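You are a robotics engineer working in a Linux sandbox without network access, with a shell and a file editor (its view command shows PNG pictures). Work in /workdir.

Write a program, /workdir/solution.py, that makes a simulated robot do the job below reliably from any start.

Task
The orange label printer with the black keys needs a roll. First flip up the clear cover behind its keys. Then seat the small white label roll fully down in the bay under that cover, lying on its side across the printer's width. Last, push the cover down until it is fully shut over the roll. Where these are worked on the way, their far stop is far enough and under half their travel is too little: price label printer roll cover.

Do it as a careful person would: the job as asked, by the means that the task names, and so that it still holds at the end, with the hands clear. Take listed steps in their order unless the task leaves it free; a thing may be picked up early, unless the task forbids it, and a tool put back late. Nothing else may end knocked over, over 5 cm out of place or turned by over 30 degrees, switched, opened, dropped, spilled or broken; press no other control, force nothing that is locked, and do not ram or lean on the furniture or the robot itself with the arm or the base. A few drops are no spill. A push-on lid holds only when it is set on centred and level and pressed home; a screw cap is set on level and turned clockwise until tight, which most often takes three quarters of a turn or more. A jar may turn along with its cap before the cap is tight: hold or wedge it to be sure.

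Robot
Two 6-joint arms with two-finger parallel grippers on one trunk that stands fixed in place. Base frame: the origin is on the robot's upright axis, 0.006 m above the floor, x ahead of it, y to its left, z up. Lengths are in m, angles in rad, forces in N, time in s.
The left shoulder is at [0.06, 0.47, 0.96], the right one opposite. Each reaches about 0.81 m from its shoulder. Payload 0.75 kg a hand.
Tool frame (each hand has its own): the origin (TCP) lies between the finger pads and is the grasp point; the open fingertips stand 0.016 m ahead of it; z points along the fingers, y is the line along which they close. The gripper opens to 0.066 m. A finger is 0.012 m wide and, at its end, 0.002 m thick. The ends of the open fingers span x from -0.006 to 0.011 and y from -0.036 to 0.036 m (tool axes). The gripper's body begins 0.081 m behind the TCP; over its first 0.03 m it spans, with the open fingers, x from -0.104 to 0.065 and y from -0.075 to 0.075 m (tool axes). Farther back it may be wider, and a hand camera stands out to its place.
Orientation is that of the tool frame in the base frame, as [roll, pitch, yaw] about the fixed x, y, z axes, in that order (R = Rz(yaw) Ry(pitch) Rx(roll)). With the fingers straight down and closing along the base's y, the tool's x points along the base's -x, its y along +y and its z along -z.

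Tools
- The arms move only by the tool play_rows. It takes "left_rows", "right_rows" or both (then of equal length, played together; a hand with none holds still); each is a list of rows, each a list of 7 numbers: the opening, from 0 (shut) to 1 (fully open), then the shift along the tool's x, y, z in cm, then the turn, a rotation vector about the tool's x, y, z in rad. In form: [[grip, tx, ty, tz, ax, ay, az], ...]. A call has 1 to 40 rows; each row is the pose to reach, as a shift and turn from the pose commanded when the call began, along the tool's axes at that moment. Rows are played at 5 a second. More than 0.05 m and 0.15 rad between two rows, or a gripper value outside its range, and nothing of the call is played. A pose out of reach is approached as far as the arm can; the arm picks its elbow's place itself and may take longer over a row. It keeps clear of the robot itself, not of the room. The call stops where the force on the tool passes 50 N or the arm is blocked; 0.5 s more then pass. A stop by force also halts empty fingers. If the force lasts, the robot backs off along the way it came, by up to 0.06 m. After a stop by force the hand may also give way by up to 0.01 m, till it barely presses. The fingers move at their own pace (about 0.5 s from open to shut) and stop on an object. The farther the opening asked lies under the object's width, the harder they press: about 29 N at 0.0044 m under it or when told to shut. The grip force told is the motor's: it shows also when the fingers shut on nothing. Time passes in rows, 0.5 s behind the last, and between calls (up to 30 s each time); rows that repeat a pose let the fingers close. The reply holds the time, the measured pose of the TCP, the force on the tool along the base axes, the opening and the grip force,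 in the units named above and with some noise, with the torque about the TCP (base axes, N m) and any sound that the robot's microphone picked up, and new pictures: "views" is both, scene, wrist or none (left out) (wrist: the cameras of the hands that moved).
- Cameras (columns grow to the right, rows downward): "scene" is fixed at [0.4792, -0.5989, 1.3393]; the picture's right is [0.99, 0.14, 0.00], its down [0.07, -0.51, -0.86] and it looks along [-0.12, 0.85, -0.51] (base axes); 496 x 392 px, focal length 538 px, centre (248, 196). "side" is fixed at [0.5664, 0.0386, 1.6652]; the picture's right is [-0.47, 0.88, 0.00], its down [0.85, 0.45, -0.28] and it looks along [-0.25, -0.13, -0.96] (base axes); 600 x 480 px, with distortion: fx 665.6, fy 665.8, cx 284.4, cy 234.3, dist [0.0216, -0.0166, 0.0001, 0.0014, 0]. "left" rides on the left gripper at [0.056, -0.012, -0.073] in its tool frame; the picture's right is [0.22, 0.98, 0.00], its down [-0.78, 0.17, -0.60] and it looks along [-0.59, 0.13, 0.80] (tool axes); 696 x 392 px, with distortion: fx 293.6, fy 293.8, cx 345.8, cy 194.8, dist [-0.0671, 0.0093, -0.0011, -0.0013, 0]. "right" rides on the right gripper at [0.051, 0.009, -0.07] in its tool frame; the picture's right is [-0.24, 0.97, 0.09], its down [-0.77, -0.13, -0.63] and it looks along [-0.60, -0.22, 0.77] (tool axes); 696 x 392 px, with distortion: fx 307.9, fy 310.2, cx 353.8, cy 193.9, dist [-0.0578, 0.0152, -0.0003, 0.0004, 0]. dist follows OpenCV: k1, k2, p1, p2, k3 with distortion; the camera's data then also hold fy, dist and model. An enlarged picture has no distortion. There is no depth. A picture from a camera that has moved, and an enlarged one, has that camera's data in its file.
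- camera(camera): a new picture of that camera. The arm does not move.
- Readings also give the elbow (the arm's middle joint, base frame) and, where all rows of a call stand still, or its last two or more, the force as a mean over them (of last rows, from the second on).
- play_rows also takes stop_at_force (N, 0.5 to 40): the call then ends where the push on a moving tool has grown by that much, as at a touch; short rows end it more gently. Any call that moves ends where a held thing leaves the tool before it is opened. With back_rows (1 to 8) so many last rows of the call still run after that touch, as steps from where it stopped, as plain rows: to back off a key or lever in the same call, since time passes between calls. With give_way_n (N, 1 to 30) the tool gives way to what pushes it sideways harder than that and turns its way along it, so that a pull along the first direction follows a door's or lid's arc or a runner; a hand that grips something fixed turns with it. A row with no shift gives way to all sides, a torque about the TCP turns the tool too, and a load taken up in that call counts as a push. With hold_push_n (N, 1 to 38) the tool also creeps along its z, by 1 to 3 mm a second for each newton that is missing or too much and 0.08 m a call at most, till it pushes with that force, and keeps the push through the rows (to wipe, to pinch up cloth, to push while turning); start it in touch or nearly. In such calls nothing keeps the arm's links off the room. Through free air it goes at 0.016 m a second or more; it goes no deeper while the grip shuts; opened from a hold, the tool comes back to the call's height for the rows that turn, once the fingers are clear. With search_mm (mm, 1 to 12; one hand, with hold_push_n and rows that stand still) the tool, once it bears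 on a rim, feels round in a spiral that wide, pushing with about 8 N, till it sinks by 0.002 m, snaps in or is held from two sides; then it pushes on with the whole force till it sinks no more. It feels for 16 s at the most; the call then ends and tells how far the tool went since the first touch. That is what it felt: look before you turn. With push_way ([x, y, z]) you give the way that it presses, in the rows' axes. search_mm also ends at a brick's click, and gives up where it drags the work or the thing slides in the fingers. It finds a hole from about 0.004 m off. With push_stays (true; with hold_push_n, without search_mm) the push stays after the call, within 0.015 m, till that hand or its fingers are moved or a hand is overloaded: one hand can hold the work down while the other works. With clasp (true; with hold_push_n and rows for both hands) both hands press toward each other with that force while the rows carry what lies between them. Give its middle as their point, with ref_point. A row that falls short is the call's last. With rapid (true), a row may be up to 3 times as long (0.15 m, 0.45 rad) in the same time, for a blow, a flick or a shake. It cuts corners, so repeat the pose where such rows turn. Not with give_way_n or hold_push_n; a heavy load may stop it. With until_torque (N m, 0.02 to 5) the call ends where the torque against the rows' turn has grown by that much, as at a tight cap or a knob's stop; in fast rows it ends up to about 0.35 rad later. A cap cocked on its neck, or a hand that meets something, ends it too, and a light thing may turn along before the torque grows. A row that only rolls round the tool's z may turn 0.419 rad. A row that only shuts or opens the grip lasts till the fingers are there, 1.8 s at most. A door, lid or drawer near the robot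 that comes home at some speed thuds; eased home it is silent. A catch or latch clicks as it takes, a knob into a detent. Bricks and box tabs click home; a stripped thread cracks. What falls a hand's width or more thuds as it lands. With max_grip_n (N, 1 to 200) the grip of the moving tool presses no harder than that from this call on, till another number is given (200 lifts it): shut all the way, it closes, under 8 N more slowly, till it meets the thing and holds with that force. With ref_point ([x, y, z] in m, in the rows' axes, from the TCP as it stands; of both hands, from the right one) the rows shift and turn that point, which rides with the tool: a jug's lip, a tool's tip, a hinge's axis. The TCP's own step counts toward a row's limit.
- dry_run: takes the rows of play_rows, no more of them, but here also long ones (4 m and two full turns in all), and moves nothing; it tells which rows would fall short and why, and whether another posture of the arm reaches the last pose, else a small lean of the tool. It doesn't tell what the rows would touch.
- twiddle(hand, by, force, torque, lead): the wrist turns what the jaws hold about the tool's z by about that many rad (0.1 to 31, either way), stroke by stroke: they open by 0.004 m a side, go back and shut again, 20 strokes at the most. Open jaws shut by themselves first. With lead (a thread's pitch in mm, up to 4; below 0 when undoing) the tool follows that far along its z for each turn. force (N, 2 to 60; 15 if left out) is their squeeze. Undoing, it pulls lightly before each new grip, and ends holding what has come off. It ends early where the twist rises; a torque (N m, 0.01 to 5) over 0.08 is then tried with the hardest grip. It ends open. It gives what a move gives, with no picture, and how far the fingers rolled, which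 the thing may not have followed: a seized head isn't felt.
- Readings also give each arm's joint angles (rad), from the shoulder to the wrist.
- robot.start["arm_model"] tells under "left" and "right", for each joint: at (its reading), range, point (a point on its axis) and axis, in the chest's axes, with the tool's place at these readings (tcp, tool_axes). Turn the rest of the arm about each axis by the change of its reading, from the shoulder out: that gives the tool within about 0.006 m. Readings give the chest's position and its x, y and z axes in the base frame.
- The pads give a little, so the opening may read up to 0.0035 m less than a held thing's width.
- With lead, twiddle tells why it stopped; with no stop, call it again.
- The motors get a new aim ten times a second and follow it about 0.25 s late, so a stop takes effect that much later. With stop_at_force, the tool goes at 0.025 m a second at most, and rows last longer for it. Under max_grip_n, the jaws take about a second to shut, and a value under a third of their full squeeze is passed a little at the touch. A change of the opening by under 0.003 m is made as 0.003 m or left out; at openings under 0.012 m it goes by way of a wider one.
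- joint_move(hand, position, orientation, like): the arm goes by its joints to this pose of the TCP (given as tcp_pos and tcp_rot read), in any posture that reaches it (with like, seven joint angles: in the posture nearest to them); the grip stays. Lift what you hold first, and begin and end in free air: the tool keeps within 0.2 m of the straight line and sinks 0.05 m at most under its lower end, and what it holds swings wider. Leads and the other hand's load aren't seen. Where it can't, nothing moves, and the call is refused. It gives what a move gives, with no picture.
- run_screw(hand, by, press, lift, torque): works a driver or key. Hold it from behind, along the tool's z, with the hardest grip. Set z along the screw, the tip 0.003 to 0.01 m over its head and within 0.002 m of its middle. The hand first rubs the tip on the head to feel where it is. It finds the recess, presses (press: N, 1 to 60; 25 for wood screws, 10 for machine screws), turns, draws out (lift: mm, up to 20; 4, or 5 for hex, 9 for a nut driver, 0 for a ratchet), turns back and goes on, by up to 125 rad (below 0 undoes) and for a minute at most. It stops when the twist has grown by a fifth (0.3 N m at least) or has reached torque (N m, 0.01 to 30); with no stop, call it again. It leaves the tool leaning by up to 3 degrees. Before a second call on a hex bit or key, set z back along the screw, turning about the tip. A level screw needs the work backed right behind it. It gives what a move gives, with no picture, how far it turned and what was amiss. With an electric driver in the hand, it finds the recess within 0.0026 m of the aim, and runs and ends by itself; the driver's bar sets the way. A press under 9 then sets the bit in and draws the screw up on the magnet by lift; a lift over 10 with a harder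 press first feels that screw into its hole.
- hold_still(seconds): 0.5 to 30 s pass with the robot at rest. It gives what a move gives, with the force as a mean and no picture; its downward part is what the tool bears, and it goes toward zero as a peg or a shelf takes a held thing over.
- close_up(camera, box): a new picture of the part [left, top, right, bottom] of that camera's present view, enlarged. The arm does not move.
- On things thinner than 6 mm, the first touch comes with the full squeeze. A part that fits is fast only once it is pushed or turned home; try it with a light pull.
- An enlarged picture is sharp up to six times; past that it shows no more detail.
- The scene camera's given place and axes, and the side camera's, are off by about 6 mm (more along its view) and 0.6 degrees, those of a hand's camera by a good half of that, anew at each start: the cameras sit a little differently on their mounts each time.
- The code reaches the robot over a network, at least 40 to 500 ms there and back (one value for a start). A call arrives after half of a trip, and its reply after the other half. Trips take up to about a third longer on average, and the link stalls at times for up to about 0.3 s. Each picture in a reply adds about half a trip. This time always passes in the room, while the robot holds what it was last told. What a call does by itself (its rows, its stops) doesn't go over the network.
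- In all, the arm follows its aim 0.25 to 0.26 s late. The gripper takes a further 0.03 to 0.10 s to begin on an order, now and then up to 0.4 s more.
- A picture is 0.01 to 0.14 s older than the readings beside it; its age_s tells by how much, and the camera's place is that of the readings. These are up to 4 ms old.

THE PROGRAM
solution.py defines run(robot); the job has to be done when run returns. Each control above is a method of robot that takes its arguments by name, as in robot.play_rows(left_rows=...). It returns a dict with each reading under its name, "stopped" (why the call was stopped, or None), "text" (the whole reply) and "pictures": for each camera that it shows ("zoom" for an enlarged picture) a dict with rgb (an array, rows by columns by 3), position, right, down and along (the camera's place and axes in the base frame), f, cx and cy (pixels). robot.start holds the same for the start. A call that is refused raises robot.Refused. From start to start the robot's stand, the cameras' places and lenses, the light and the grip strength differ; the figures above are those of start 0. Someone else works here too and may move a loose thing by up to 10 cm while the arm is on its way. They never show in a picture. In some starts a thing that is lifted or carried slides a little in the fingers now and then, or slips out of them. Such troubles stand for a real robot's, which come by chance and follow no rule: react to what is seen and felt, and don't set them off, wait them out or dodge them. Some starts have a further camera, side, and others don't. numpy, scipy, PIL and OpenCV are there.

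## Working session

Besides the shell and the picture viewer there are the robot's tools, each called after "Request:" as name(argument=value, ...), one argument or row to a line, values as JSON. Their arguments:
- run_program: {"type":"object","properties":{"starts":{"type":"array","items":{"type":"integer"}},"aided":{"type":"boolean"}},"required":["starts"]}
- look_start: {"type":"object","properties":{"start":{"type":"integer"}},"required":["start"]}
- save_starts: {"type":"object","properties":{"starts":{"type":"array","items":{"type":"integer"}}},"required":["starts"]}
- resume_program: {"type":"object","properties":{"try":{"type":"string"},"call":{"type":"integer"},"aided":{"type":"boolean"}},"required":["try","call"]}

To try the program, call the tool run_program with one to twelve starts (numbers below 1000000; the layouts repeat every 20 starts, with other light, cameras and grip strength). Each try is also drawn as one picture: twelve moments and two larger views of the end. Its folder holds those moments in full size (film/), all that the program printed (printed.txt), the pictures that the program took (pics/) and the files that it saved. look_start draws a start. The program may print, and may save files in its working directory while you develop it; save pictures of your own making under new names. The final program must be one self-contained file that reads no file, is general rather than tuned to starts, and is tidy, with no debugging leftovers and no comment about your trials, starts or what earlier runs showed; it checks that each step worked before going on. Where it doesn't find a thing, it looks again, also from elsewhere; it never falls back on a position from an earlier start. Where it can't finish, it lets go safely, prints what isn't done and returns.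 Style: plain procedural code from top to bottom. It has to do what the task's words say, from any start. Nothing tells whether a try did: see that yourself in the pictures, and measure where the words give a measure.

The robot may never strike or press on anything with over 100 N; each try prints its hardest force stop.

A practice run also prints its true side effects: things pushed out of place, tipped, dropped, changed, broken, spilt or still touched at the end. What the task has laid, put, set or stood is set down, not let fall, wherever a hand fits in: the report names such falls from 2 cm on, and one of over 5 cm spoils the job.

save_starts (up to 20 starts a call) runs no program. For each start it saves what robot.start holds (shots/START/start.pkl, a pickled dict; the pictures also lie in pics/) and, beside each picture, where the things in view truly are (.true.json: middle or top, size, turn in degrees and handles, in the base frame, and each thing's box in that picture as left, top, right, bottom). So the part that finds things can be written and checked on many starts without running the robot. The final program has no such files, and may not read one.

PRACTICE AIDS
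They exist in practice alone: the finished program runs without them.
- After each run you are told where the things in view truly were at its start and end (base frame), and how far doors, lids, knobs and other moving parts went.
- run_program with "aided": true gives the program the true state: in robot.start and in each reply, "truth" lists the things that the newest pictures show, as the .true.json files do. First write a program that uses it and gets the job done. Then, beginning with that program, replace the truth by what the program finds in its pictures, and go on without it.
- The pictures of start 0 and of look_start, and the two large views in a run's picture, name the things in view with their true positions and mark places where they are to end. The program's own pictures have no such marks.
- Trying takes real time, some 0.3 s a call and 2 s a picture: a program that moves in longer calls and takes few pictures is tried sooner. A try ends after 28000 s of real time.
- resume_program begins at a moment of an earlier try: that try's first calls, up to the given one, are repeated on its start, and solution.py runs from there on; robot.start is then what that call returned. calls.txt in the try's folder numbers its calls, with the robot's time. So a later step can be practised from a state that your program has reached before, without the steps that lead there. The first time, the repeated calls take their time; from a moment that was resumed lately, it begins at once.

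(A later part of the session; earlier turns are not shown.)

View /workdir/w/m_scene.png

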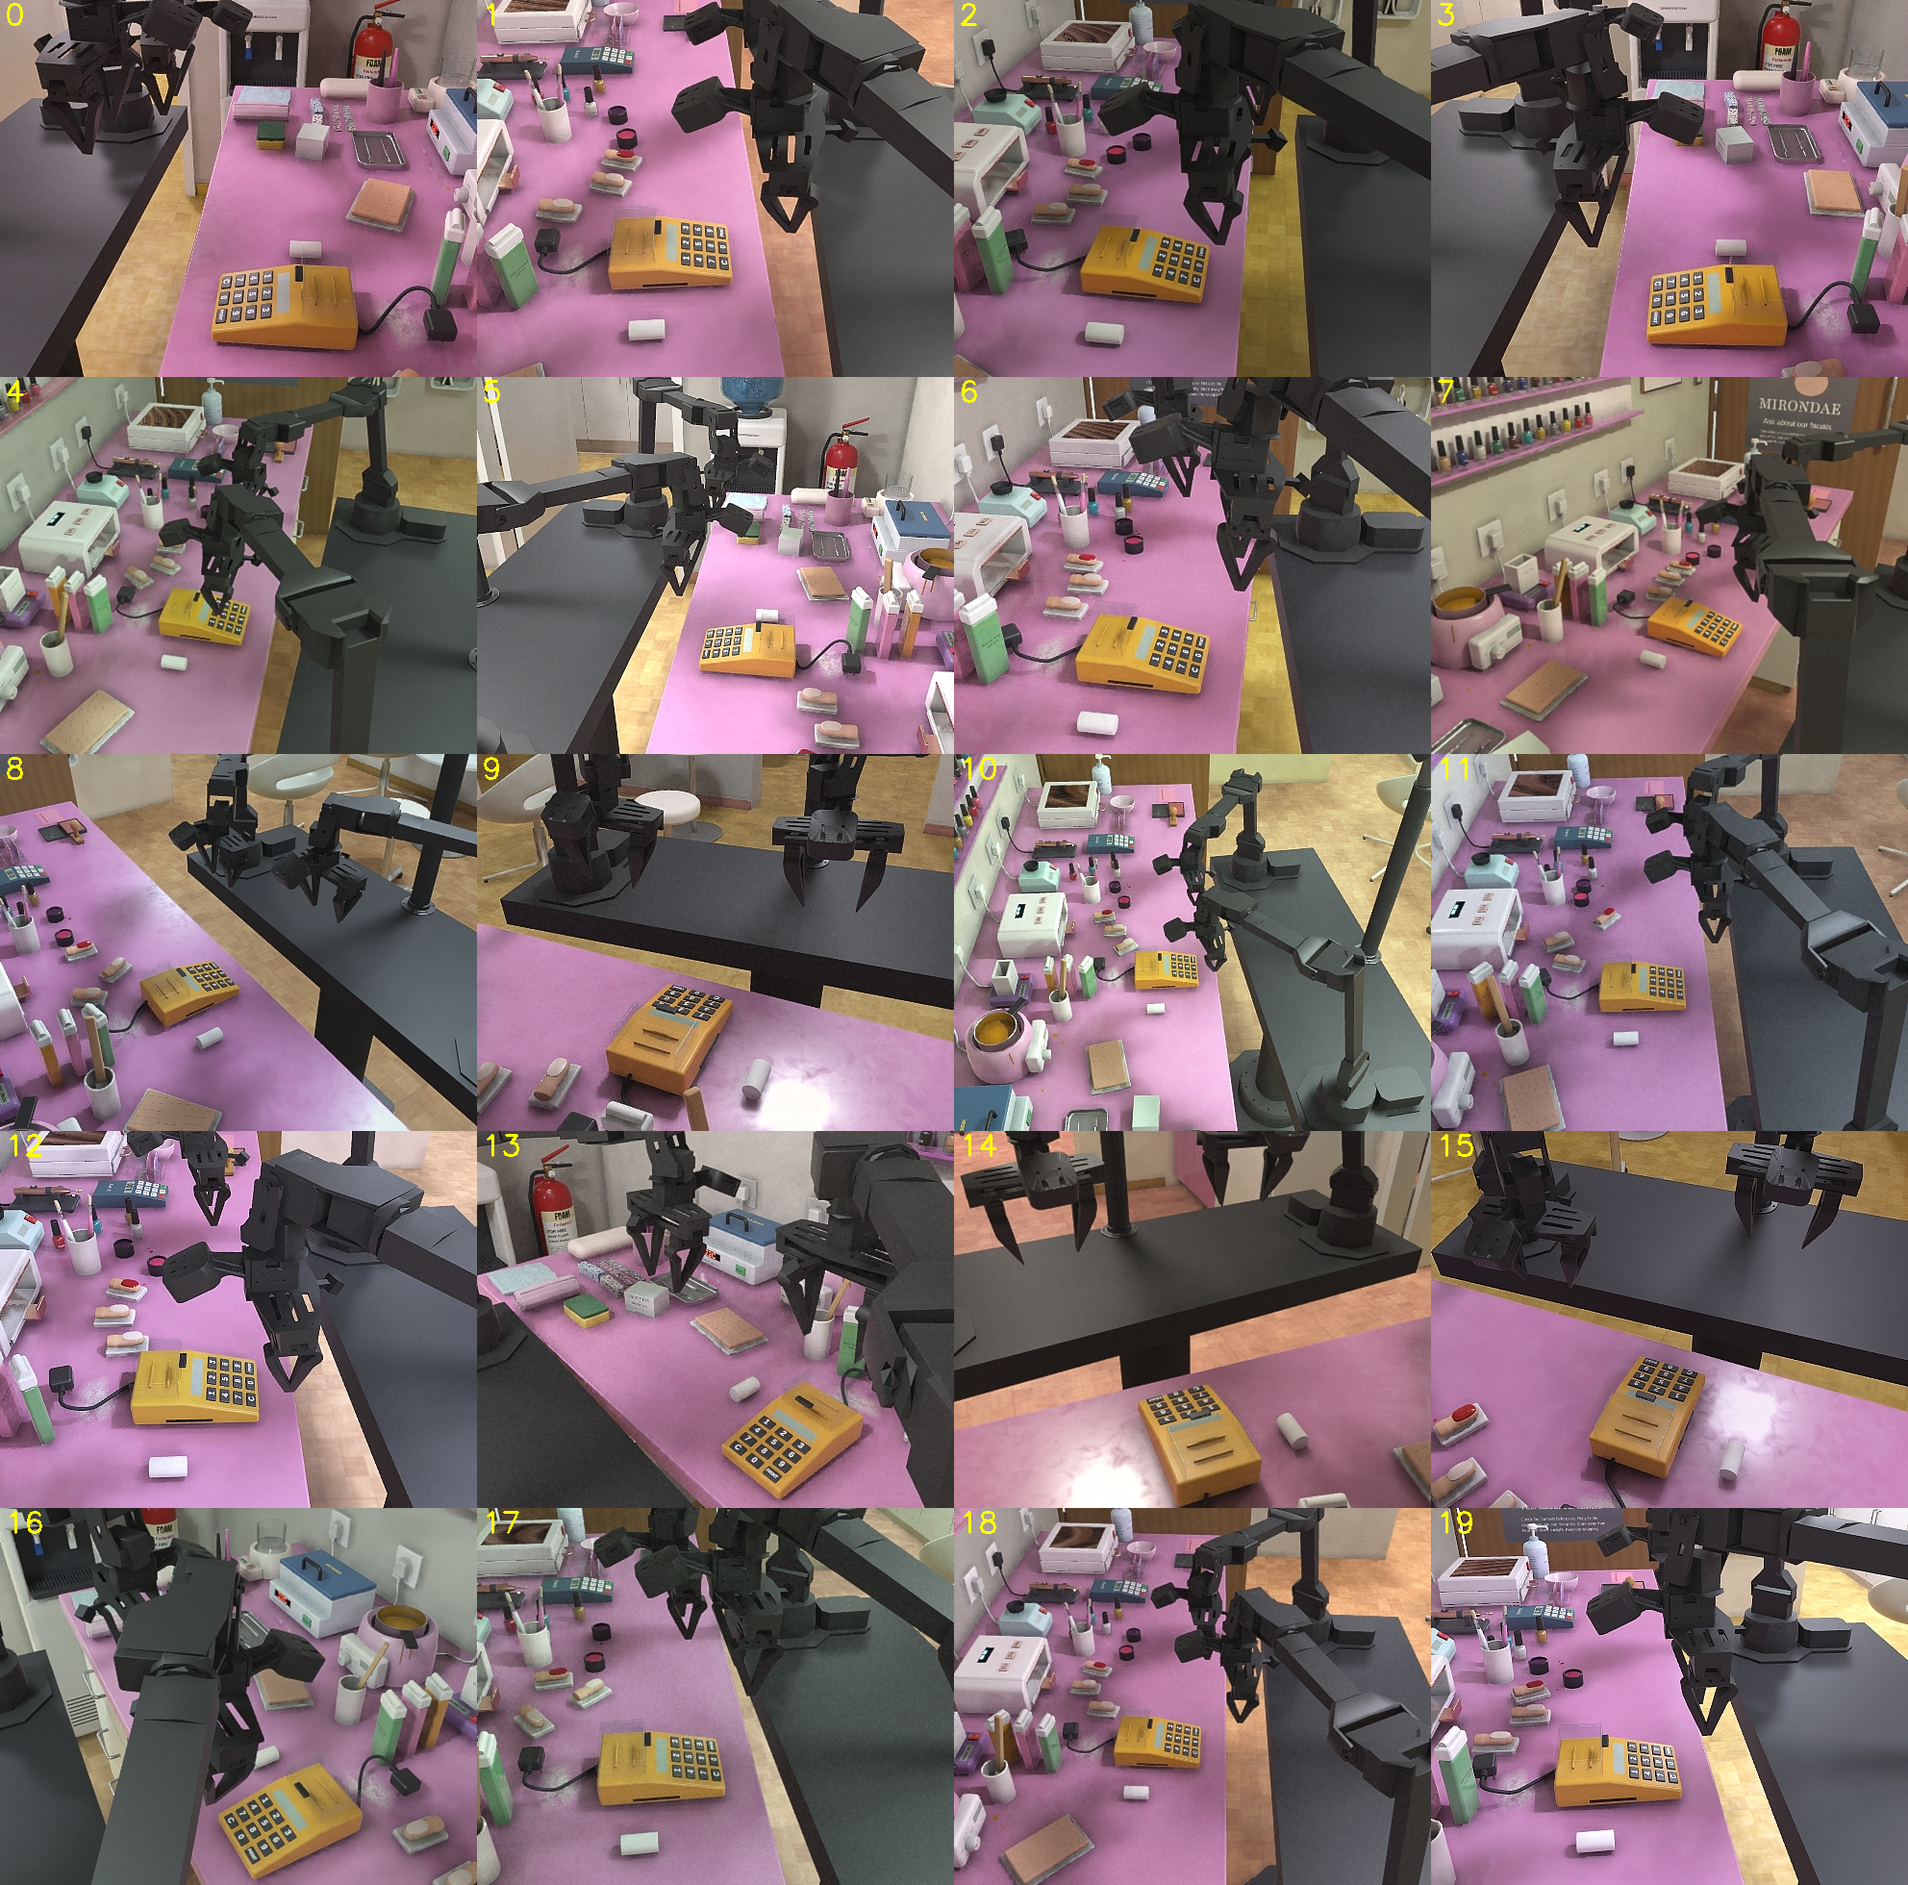

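View /workdir/w/m_side.png

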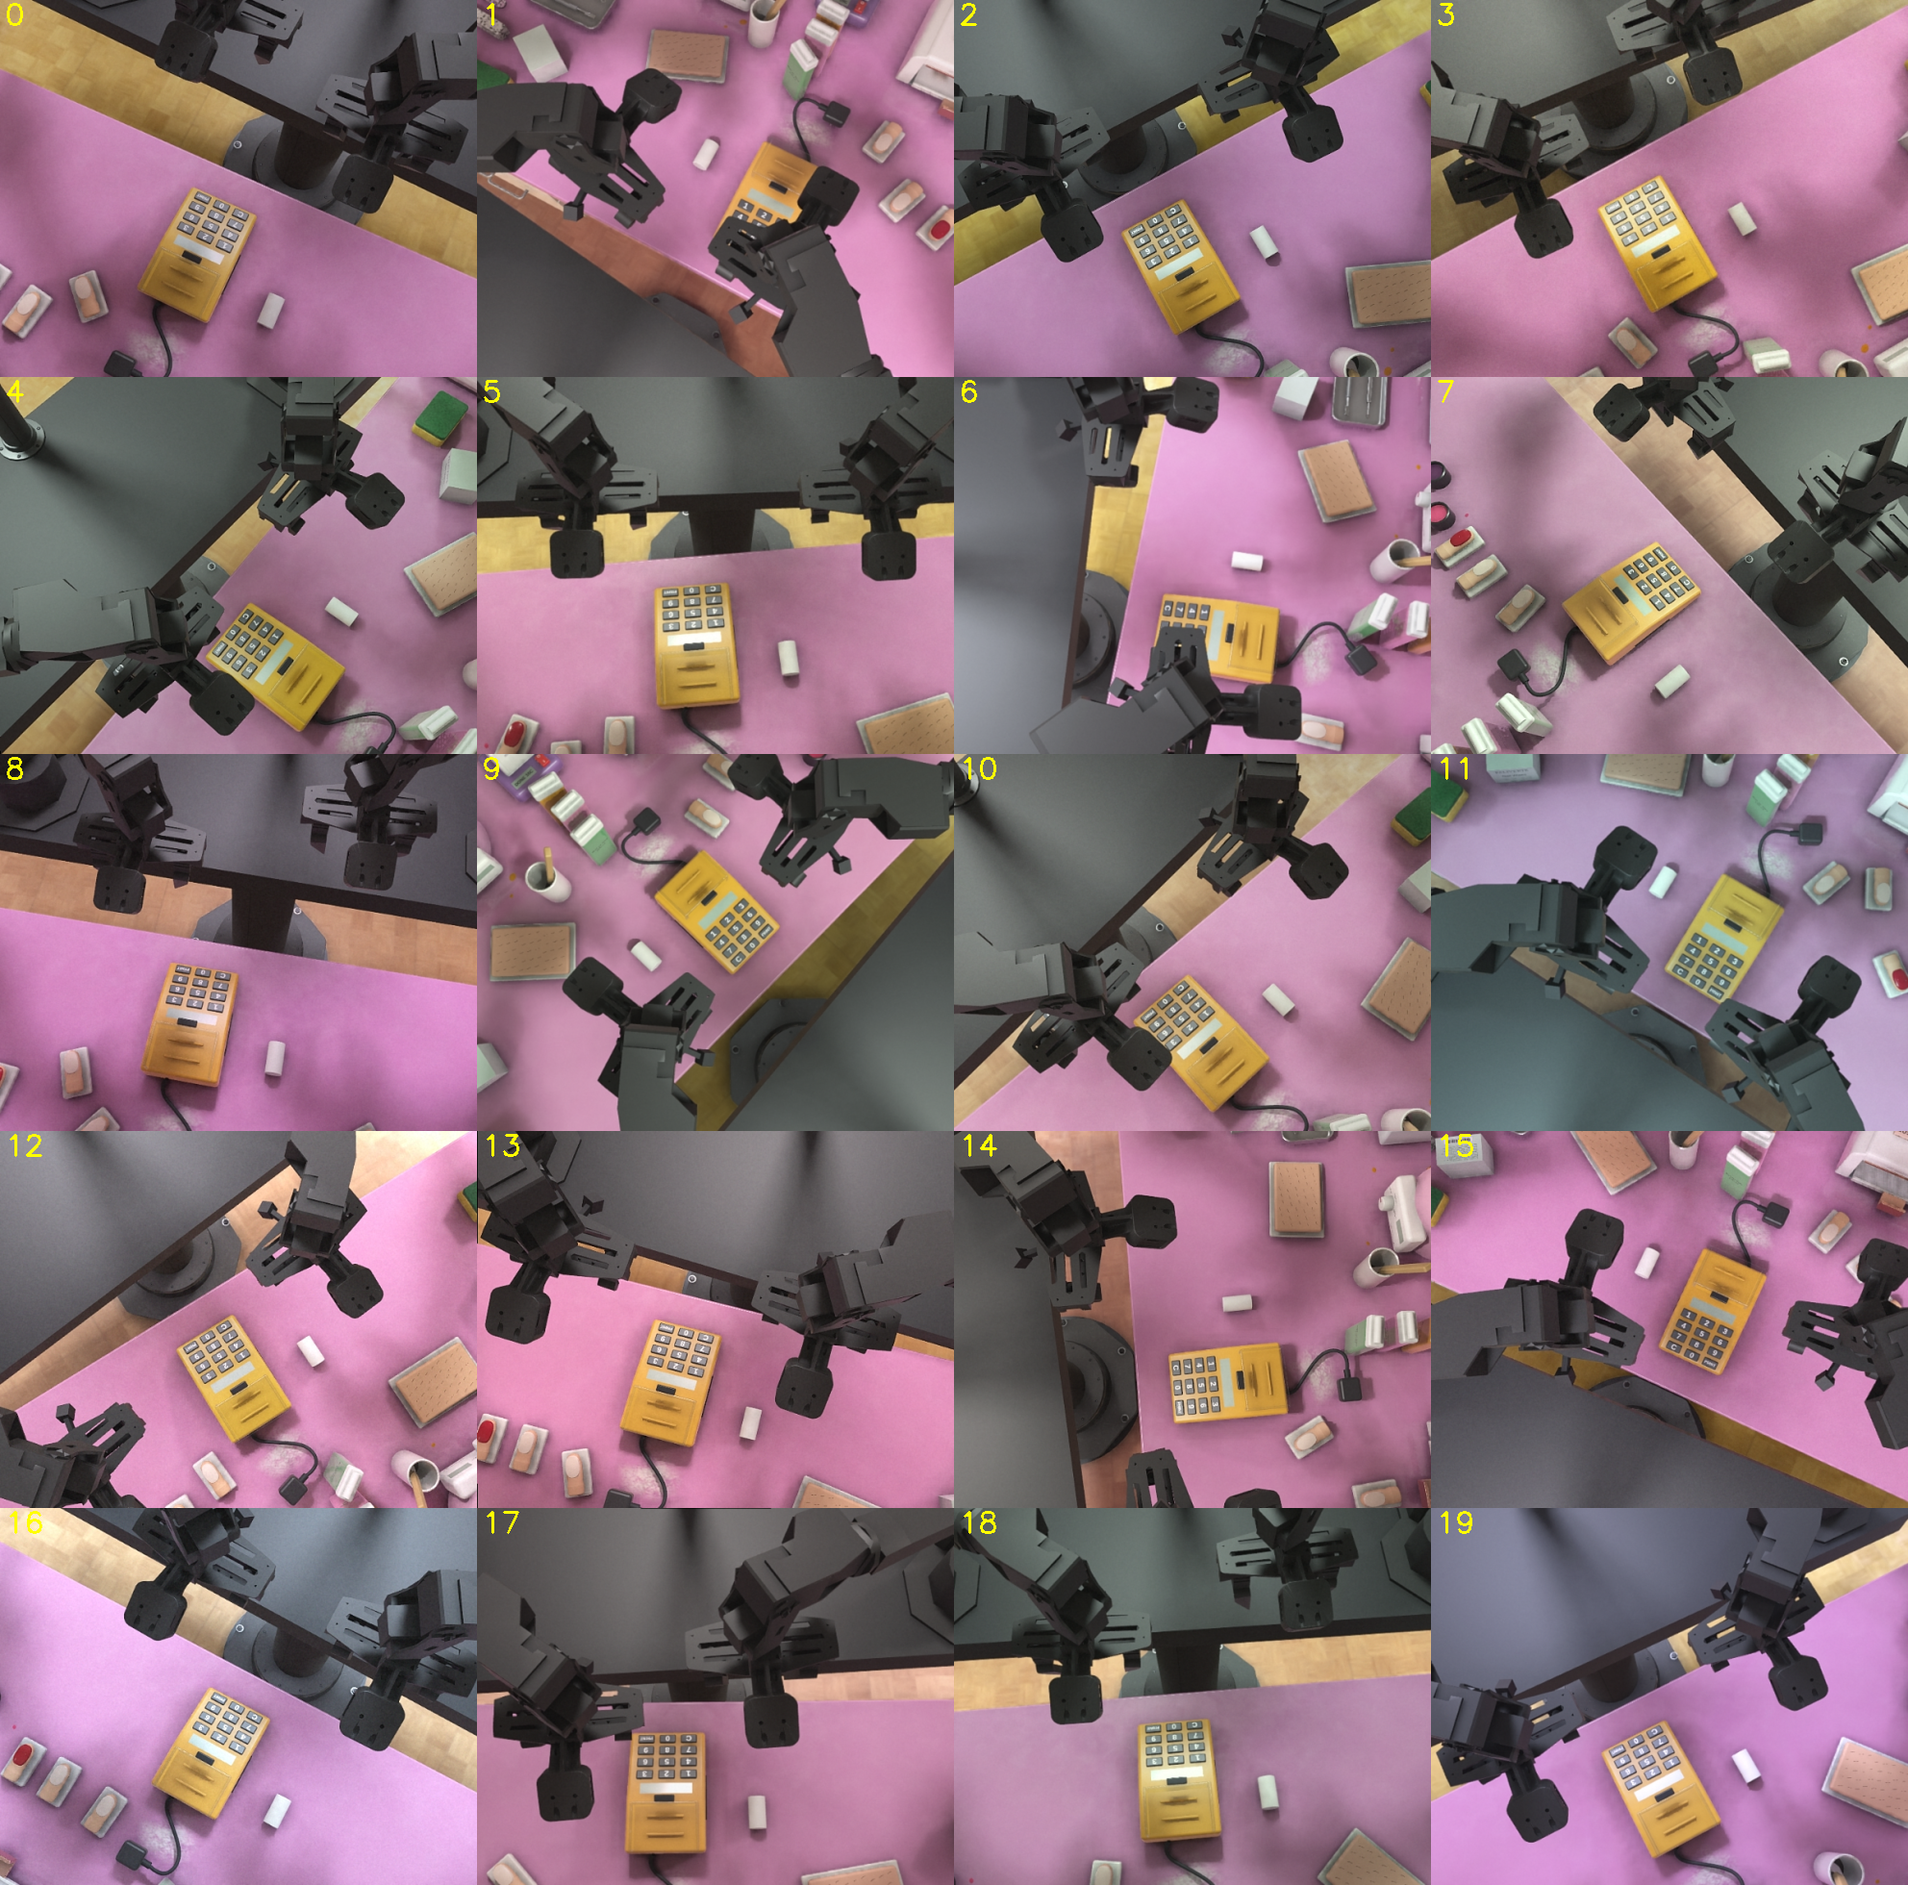

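View /workdir/w/m_right.png

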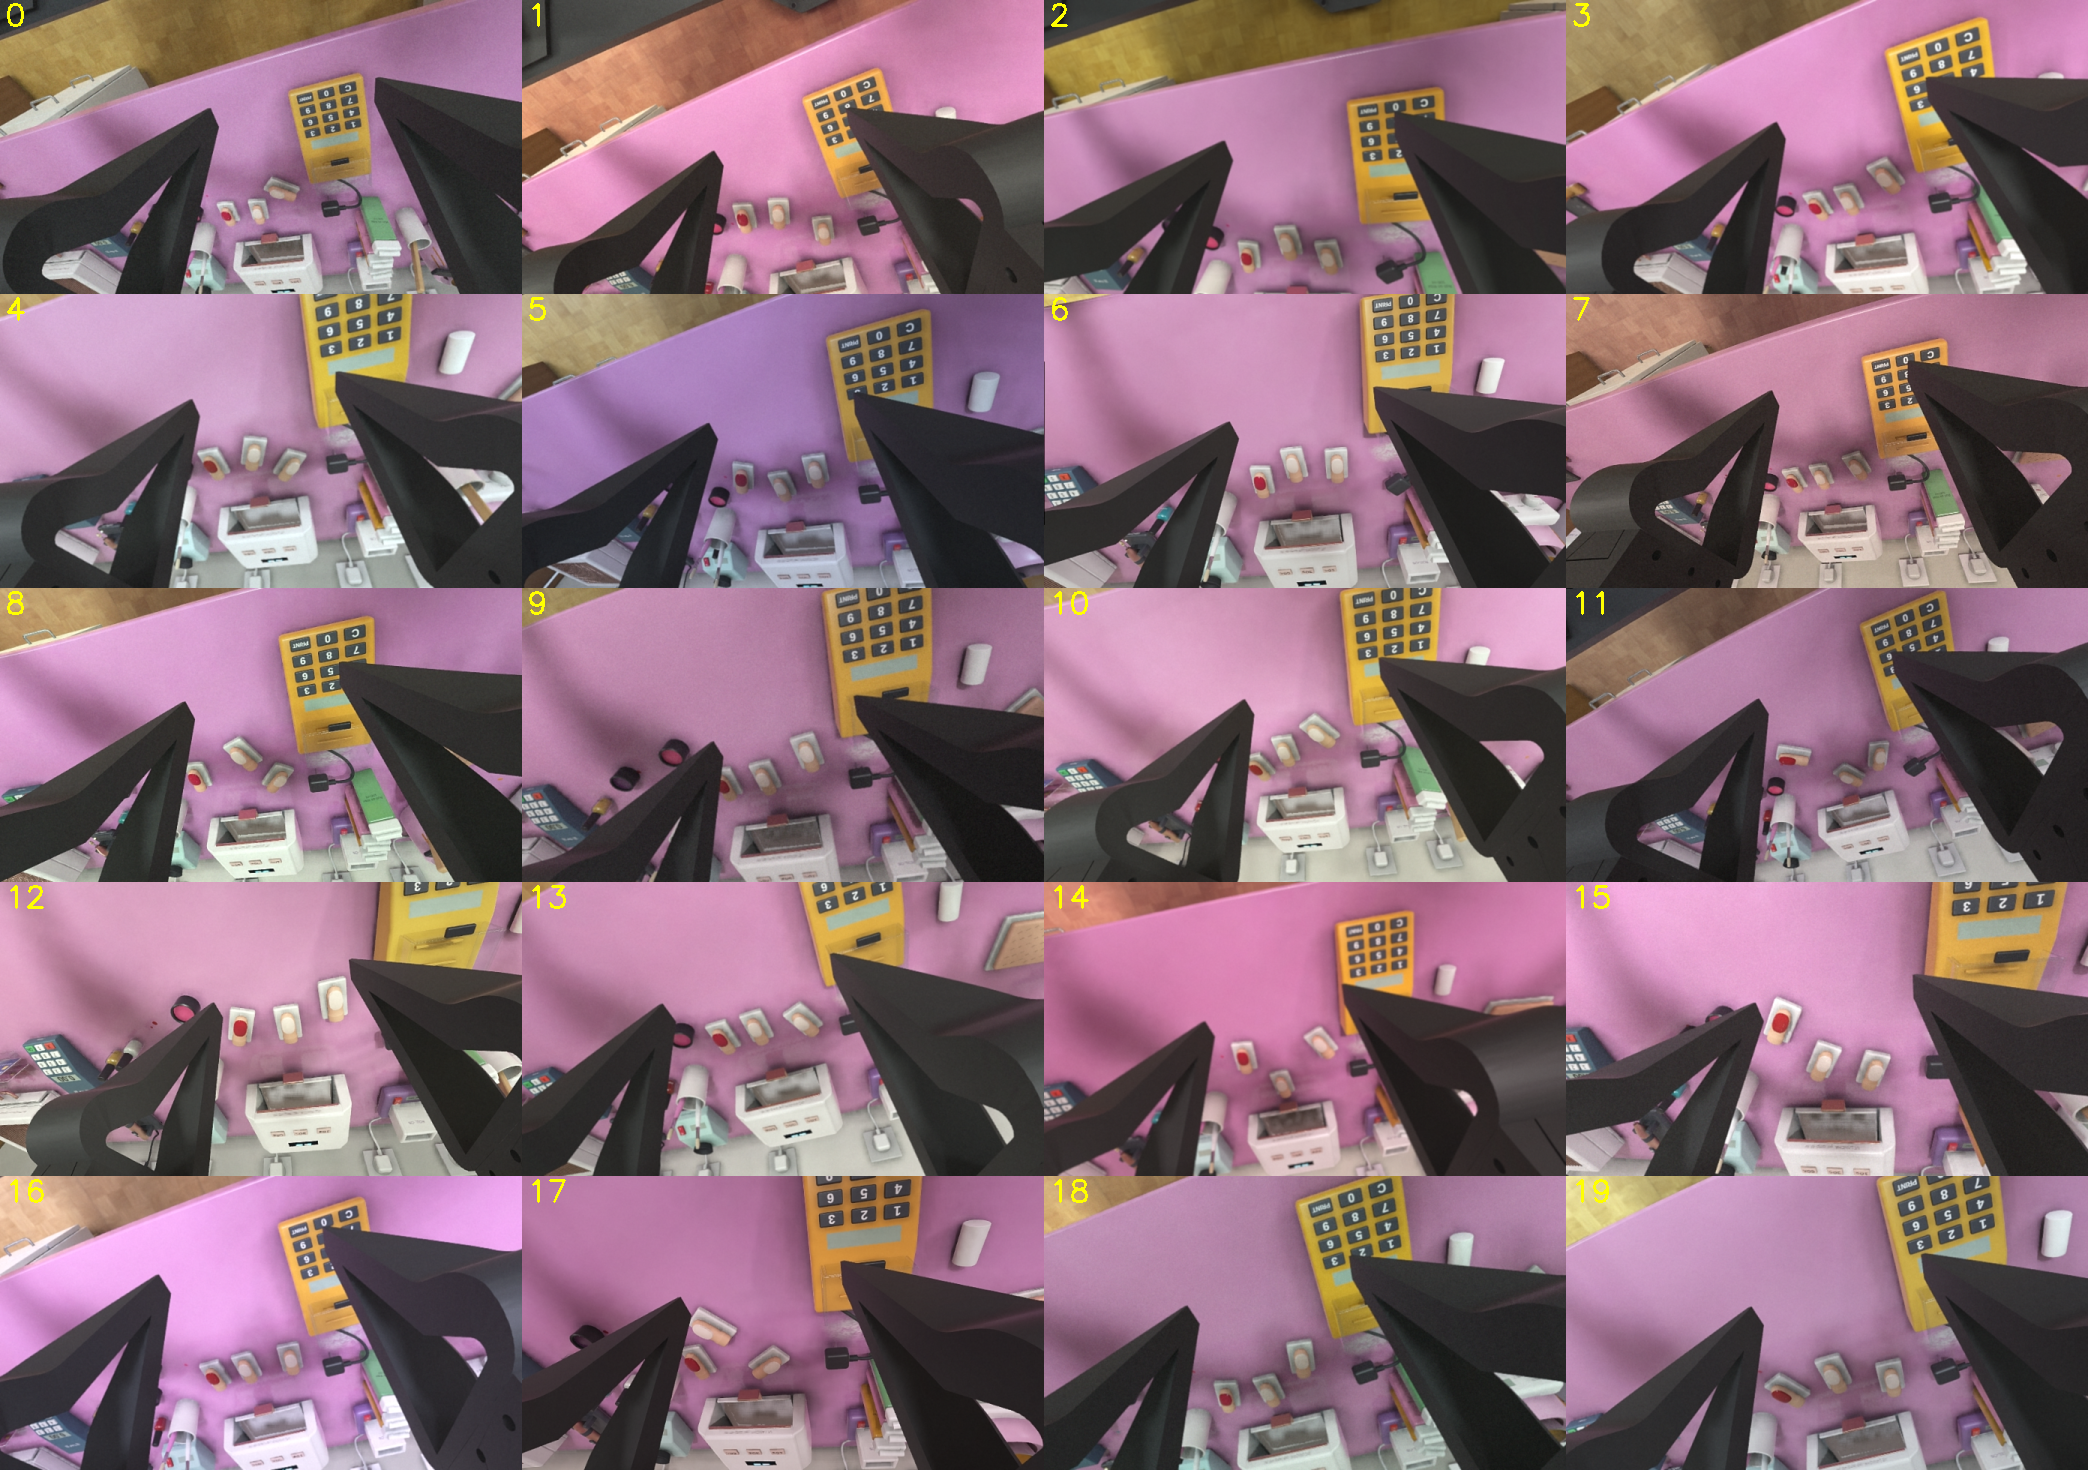

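View /workdir/w/m_left.png

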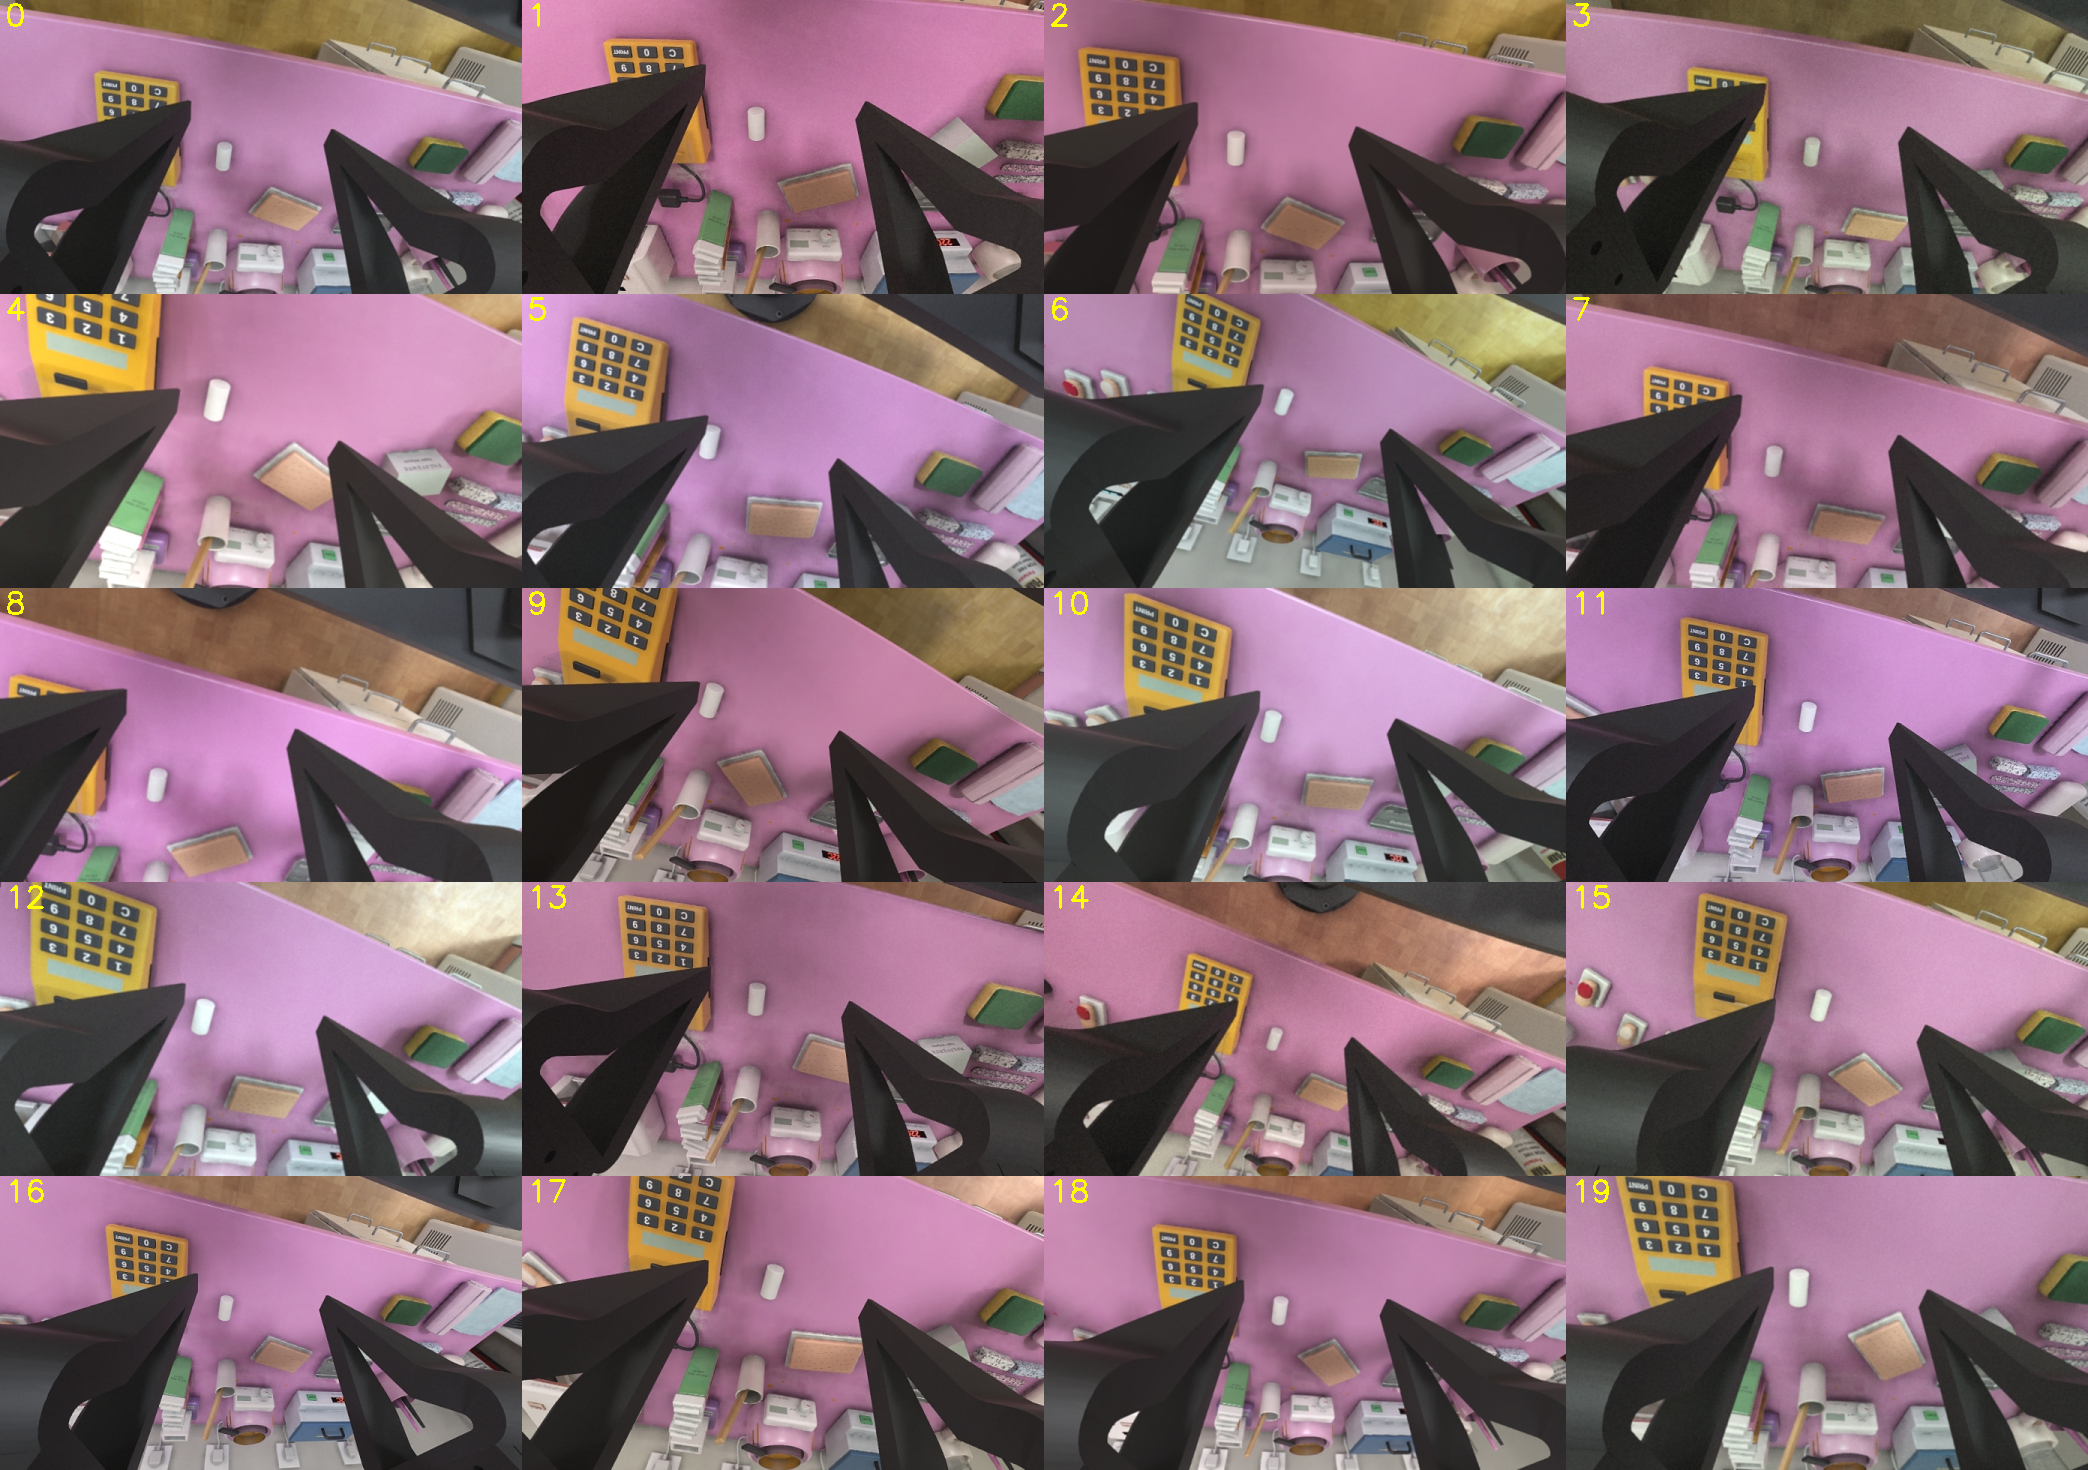

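```bash
cd /workdir && cat > solution.py <<'E'
import numpy as np, cv2, pickle
from scipy.spatial.transform import Rotation as Rot
def proj(c,p):
    d=np.array(p)-c['position']; z=d@c['along']
    return np.array([c['cx']+c['f']*(d@c['right'])/z, c['cy']+c['f']*(d@c['down'])/z]),z
def run(robot):
    S=robot.start
    print(S.keys()); print([a for a in dir(robot) if not a.startswith('_')])
    T={t['name']:t for t in (S['truth']['things'] if isinstance(S['truth'],dict) else S['truth'])}
    c=np.array(T['price label printer roll cover']['centre'])
    out=[]
    for cam in ('scene','side'):
        if cam not in S['pictures']: continue
        p=S['pictures'][cam]
        uv,z=proj(p,c); h=0.075*p['f']/z
        r=robot.close_up(camera=cam,box=[int(uv[0]-h),int(uv[1]-h*.8),int(uv[0]+h),int(uv[1]+h*.8)])
        print(r['text'], r['pictures']['zoom']['rgb'].shape); out.append(r)
    p=S['pictures']['scene']
    uv,z=proj(p,T['label roll']['centre']); h=0.05*p['f']/z
    r=robot.close_up(camera='scene',box=[int(uv[0]-h),int(uv[1]-h*.8),int(uv[0]+h),int(uv[1]+h*.8)]); out.append(r)
    r=robot.joint_move(hand='right',position=[0.28,-0.33,1.08],orientation=[np.pi,0,np.pi]); print(r['text'])
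    for d,yaw in (([-0.10,0,0.12],0),([-0.06,0,0.05],0),([-0.02,0,0.04],0),([0,0.11,0.05],-np.pi/2),([0,0.10,-0.02],-np.pi/2)):
        try:
            r=robot.joint_move(hand='left',position=list(c+d),orientation=[np.pi,0,np.pi+yaw]); print(c+d,r['text'])
        except robot.Refused as e:
            print('refused',e); continue
        r=robot.camera(camera='left'); out.append(r); print(r['text'])
    pickle.dump(out,open('out.pkl','wb'))
E
```

```text
(no output)
```

Request:
run_program(
  starts=[12,9],
  aided=true,
)

```text
start 12: the program ran to its end; ended at 3 s after 9 calls; force stops 0; side effects: none; picture: runs/002_start12/film.png
truly, at the start (base frame, m): price label printer roll cover middle [0.48, -0.079, 0.879], turned to -0.0 degrees (shut 0.0, open 90.0); label roll middle [0.479, 0.063, 0.818], turned -96.0 degrees; label printer's roll bay top [0.484, -0.08, 0.855], turned -96.0 degrees; price label printer seven key middle [0.37, -0.034, 0.837], slid to -0.0 (shut 0.0, open 0.002); price label printer four key middle [0.39, -0.036, 0.842], slid to -0.0 (shut 0.0, open 0.002); price label printer three key middle [0.403, -0.105, 0.847], slid to -0.0 (shut 0.0, open 0.002); price label printer clear key middle [0.351, -0.031, 0.832], slid to -0.0 (shut 0.0, open 0.002); price label printer one key middle [0.41, -0.038, 0.847], slid to -0.0 (shut 0.0, open 0.002); price label printer six key middle [0.383, -0.103, 0.842], slid to -0.0 (shut 0.0, open 0.002); price label printer nine key middle [0.363, -0.101, 0.837], slid to -0.0 (shut 0.0, open 0.002); price label printer print key middle [0.343, -0.099, 0.832], slid to -0.0 (shut 0.0, open 0.002); price label printer eight key middle [0.367, -0.067, 0.837], slid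 to -0.0 (shut 0.0, open 0.002); price label printer five key middle [0.387, -0.069, 0.842], slid to -0.0 (shut 0.0, open 0.002); price label printer zero key middle [0.347, -0.065, 0.832], slid to -0.0 (shut 0.0, open 0.002); price label printer two key middle [0.407, -0.072, 0.847], slid to -0.0 (shut 0.0, open 0.002); left practice nail middle [0.546, -0.206, 0.821], turned -92.0 degrees
truly, at the end (base frame, m): price label printer roll cover middle [0.48, -0.079, 0.879], turned to -0.0 degrees (shut 0.0, open 90.0); label roll middle [0.479, 0.063, 0.818], turned -96.0 degrees; label printer's roll bay top [0.484, -0.08, 0.855], turned -96.0 degrees; price label printer seven key middle [0.37, -0.034, 0.837], slid to -0.0 (shut 0.0, open 0.002); price label printer four key middle [0.39, -0.036, 0.842], slid to -0.0 (shut 0.0, open 0.002); price label printer clear key middle [0.351, -0.031, 0.832], slid to -0.0 (shut 0.0, open 0.002); price label printer one key middle [0.41, -0.038, 0.847], slid to -0.0 (shut 0.0, open 0.002); price label printer eight key middle [0.367, -0.067, 0.837], slid to -0.0 (shut 0.0, open 0.002); price label printer five key middle [0.387, -0.069, 0.842], slid to -0.0 (shut 0.0, open 0.002); price label printer zero key middle [0.347, -0.065, 0.832], slid to -0.0 (shut 0.0, open 0.002); price label printer two key middle [0.407, -0.072, 0.847], slid to -0.0 (shut 0.0, open 0.002); price label printer nine key middle [0.363, -0.101, 0.837], slid to -0.0 (shut 0.0, open 0.002); price label printer six key middle [0.383, -0.103, 0.842], slid to -0.0 (shut 0.0, open 0.002); price label printer print key middle [0.343, -0.099, 0.832], slid to -0.0 (shut 0.0, open 0.002); price label printer three key middle [0.403, -0.105, 0.847], slid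 to -0.0 (shut 0.0, open 0.002); price label printer middle [0.43, -0.074, 0.833], turned -96.0 degrees
truly, parts that move: price label printer roll cover turns from 0 (shut) to 90 (open) degrees: -0 at the start, -0 to -0 on the way, -0 at the end; price label printer seven key slides from 0 (shut) to 2 (open) mm: -0 at the start, -0 to -0 on the way, -0 at the end; price label printer four key slides from 0 (shut) to 2 (open) mm: -0 at the start, -0 to -0 on the way, -0 at the end; price label printer three key slides from 0 (shut) to 2 (open) mm: -0 at the start, -0 to -0 on the way, -0 at the end; price label printer clear key slides from 0 (shut) to 2 (open) mm: -0 at the start, -0 to -0 on the way, -0 at the end; price label printer one key slides from 0 (shut) to 2 (open) mm: -0 at the start, -0 to -0 on the way, -0 at the end; price label printer six key slides from 0 (shut) to 2 (open) mm: -0 at the start, -0 to -0 on the way, -0 at the end; price label printer nine key slides from 0 (shut) to 2 (open) mm: -0 at the start, -0 to -0 on the way, -0 at the end
dict_keys(['stopped', 'text', 't', 'left_tcp_pos', 'left_tcp_rot', 'left_wrist_force', 'left_wrist_torque', 'left_opening', 'left_gripper_force', 'left_joint angles', 'left_elbow', 'right_tcp_pos', 'right_tcp_rot', 'right_wrist_force', 'right_wrist_torque', 'right_opening', 'right_gripper_force', 'right_joint angles', 'right_elbow', 'chest position', 'chest axes', 'truth', 'pictures', 'arm_model'])
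['Refused', 'start']
4.78 times; it has an f, cx and cy of its own (392, 496, 3)
5.22 times; it has an f, cx and cy of its own (479, 600, 3)
t: 1.9
left_tcp_pos: [0.3381, 0.1044, 1.0445]
left_tcp_rot: [3.133, -0.011, 3.14]
left_wrist_force: [-0.9, 1.1, -1.2]
left_wrist_torque: [0.05, 0.02, 0.0]
left_opening: 0.066
left_gripper_force: 0.0
left_joint angles: [0.92, 0.367, 0.0, 1.119, 0.003, 1.67, 0.916]
left_elbow: [0.1589, 0.3401, 1.2188]
right_tcp_pos: [0.2836, -0.3274, 1.0742]
right_tcp_rot: [-3.13, -0.016, 3.141]
right_wrist_force: [9.9, 8.5, 5.4]
right_wrist_torque: [0.09, -0.34, -0.06]
right_opening: 0.066
right_gripper_force: 0.2
right_joint angles: [0.569, -0.297, 0.0, 1.836, -0.002, 1.621, 0.567]
right_elbow: [0.0343, -0.486, 1.2639]
chest position: [-0.0, 0.0, 0.9599]
chest axes: [[1.0, 0.0, 0.0], [0.0, 1.0, 0.0], [0.0, 0.0, 1.0]]
refused it found no way there; nothing moved
refused it found no way there; nothing moved
refused it found no way there; nothing moved
refused it found no way there; nothing moved
refused it found no way there; nothing moved

start 9: the program ran to its end; ended at 6 s after 9 calls; force stops 0; side effects: none; picture: runs/002_start9/film.png
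truly, at the start (base frame, m): price label printer roll cover middle [0.476, -0.102, 0.881], turned to -0.0 degrees (shut 0.0, open 90.0); label roll middle [0.469, 0.04, 0.821], turned -94.0 degrees; label printer's roll bay top [0.48, -0.102, 0.858], turned -94.0 degrees; price label printer three key middle [0.4, -0.131, 0.849], slid to -0.0 (shut 0.0, open 0.002); price label printer six key middle [0.38, -0.13, 0.844], slid to -0.0 (shut 0.0, open 0.002); price label printer nine key middle [0.36, -0.128, 0.84], slid to -0.0 (shut 0.0, open 0.002); price label printer print key middle [0.34, -0.127, 0.835], slid to -0.0 (shut 0.0, open 0.002); price label printer two key middle [0.402, -0.097, 0.849], slid to -0.0 (shut 0.0, open 0.002); price label printer five key middle [0.382, -0.096, 0.844], slid to -0.0 (shut 0.0, open 0.002); price label printer eight key middle [0.362, -0.094, 0.84], slid to -0.0 (shut 0.0, open 0.002); price label printer zero key middle [0.342, -0.093, 0.835], slid to -0.0 (shut 0.0, open 0.002); price label printer one key middle [0.404, -0.063, 0.849], slid to -0.0 (shut 0.0, open 0.002); price label printer four key middle [0.384, -0.062, 0.844], slid to -0.0 (shut 0.0, open 0.002); price label printer middle [0.425, -0.099, 0.835], turned -94.0 degrees; price label printer seven key middle [0.364, -0.061, 0.84], slid to -0.0 (shut 0.0, open 0.002); price label printer clear key middle [0.344, -0.059, 0.835], slid to -0.0 (shut 0.0, open 0.002)
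truly, at the end (base frame, m): price label printer roll cover middle [0.476, -0.102, 0.881], turned to -0.0 degrees (shut 0.0, open 90.0); label roll middle [0.469, 0.04, 0.821], turned -94.0 degrees; label printer's roll bay top [0.48, -0.102, 0.858], turned -94.0 degrees; price label printer four key middle [0.384, -0.062, 0.844], slid to -0.0 (shut 0.0, open 0.002); price label printer seven key middle [0.364, -0.061, 0.84], slid to -0.0 (shut 0.0, open 0.002); price label printer one key middle [0.404, -0.063, 0.849], slid to -0.0 (shut 0.0, open 0.002); price label printer clear key middle [0.344, -0.059, 0.835], slid to -0.0 (shut 0.0, open 0.002); price label printer five key middle [0.382, -0.096, 0.844], slid to -0.0 (shut 0.0, open 0.002); price label printer eight key middle [0.362, -0.094, 0.84], slid to -0.0 (shut 0.0, open 0.002); price label printer two key middle [0.402, -0.097, 0.849], slid to -0.0 (shut 0.0, open 0.002); price label printer zero key middle [0.342, -0.093, 0.835], slid to -0.0 (shut 0.0, open 0.002); price label printer six key middle [0.38, -0.13, 0.844], slid to -0.0 (shut 0.0, open 0.002); price label printer middle [0.425, -0.099, 0.835], turned -94.0 degrees; price label printer nine key middle [0.36, -0.128, 0.84], slid to -0.0 (shut 0.0, open 0.002); price label printer three key middle [0.4, -0.131, 0.849], slid to -0.0 (shut 0.0, open 0.002); price label printer print key middle [0.34, -0.127, 0.835], slid to -0.0 (shut 0.0, open 0.002)
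truly, parts that move: price label printer roll cover turns from 0 (shut) to 90 (open) degrees: -0 at the start, -0 to -0 on the way, -0 at the end; price label printer three key slides from 0 (shut) to 2 (open) mm: -0 at the start, -0 to -0 on the way, -0 at the end; price label printer six key slides from 0 (shut) to 2 (open) mm: -0 at the start, -0 to -0 on the way, -0 at the end; price label printer nine key slides from 0 (shut) to 2 (open) mm: -0 at the start, -0 to -0 on the way, -0 at the end; price label printer print key slides from 0 (shut) to 2 (open) mm: -0 at the start, -0 to -0 on the way, -0 at the end; price label printer two key slides from 0 (shut) to 2 (open) mm: -0 at the start, -0 to -0 on the way, -0 at the end; price label printer five key slides from 0 (shut) to 2 (open) mm: -0 at the start, -0 to -0 on the way, -0 at the end; price label printer eight key slides from 0 (shut) to 2 (open) mm: -0 at the start, -0 to -0 on the way, -0 at the end
dict_keys(['stopped', 'text', 't', 'left_tcp_pos', 'left_tcp_rot', 'left_wrist_force', 'left_wrist_torque', 'left_opening', 'left_gripper_force', 'left_joint angles', 'left_elbow', 'right_tcp_pos', 'right_tcp_rot', 'right_wrist_force', 'right_wrist_torque', 'right_opening', 'right_gripper_force', 'right_joint angles', 'right_elbow', 'chest position', 'chest axes', 'truth', 'pictures', 'arm_model'])
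['Refused', 'start']
4.21 times; it has an f, cx and cy of its own (392, 496, 3)
5.26 times; it has an f, cx and cy of its own (479, 600, 3)
t: 3.5
left_tcp_pos: [0.3405, 0.0983, 1.0467]
left_tcp_rot: [3.131, -0.007, 3.14]
left_wrist_force: [4.0, -5.7, 4.1]
left_wrist_torque: [0.25, 0.17, 0.03]
left_opening: 0.0661
left_gripper_force: 0.0
left_joint angles: [0.925, 0.394, 0.0, 1.07, 0.0, 1.691, 0.922]
left_elbow: [0.1621, 0.3342, 1.2138]
right_tcp_pos: [0.2839, -0.3264, 1.0749]
right_tcp_rot: [-3.135, -0.016, 3.138]
right_wrist_force: [10.4, 7.3, 5.5]
right_wrist_torque: [0.25, -0.33, -0.03]
right_opening: 0.0661
right_gripper_force: 0.0
right_joint angles: [0.569, -0.295, 0.0, 1.833, 0.003, 1.621, 0.571]
right_elbow: [0.034, -0.4862, 1.2639]
chest position: [0.0, -0.0001, 0.9599]
chest axes: [[1.0, -0.0001, 0.0], [0.0001, 1.0, 0.0], [0.0, 0.0, 1.0]]
refused it found no way there; nothing moved
refused it found no way there; nothing moved
refused it found no way there; nothing moved
refused it found no way there; nothing moved
refused it found no way there; nothing moved
```

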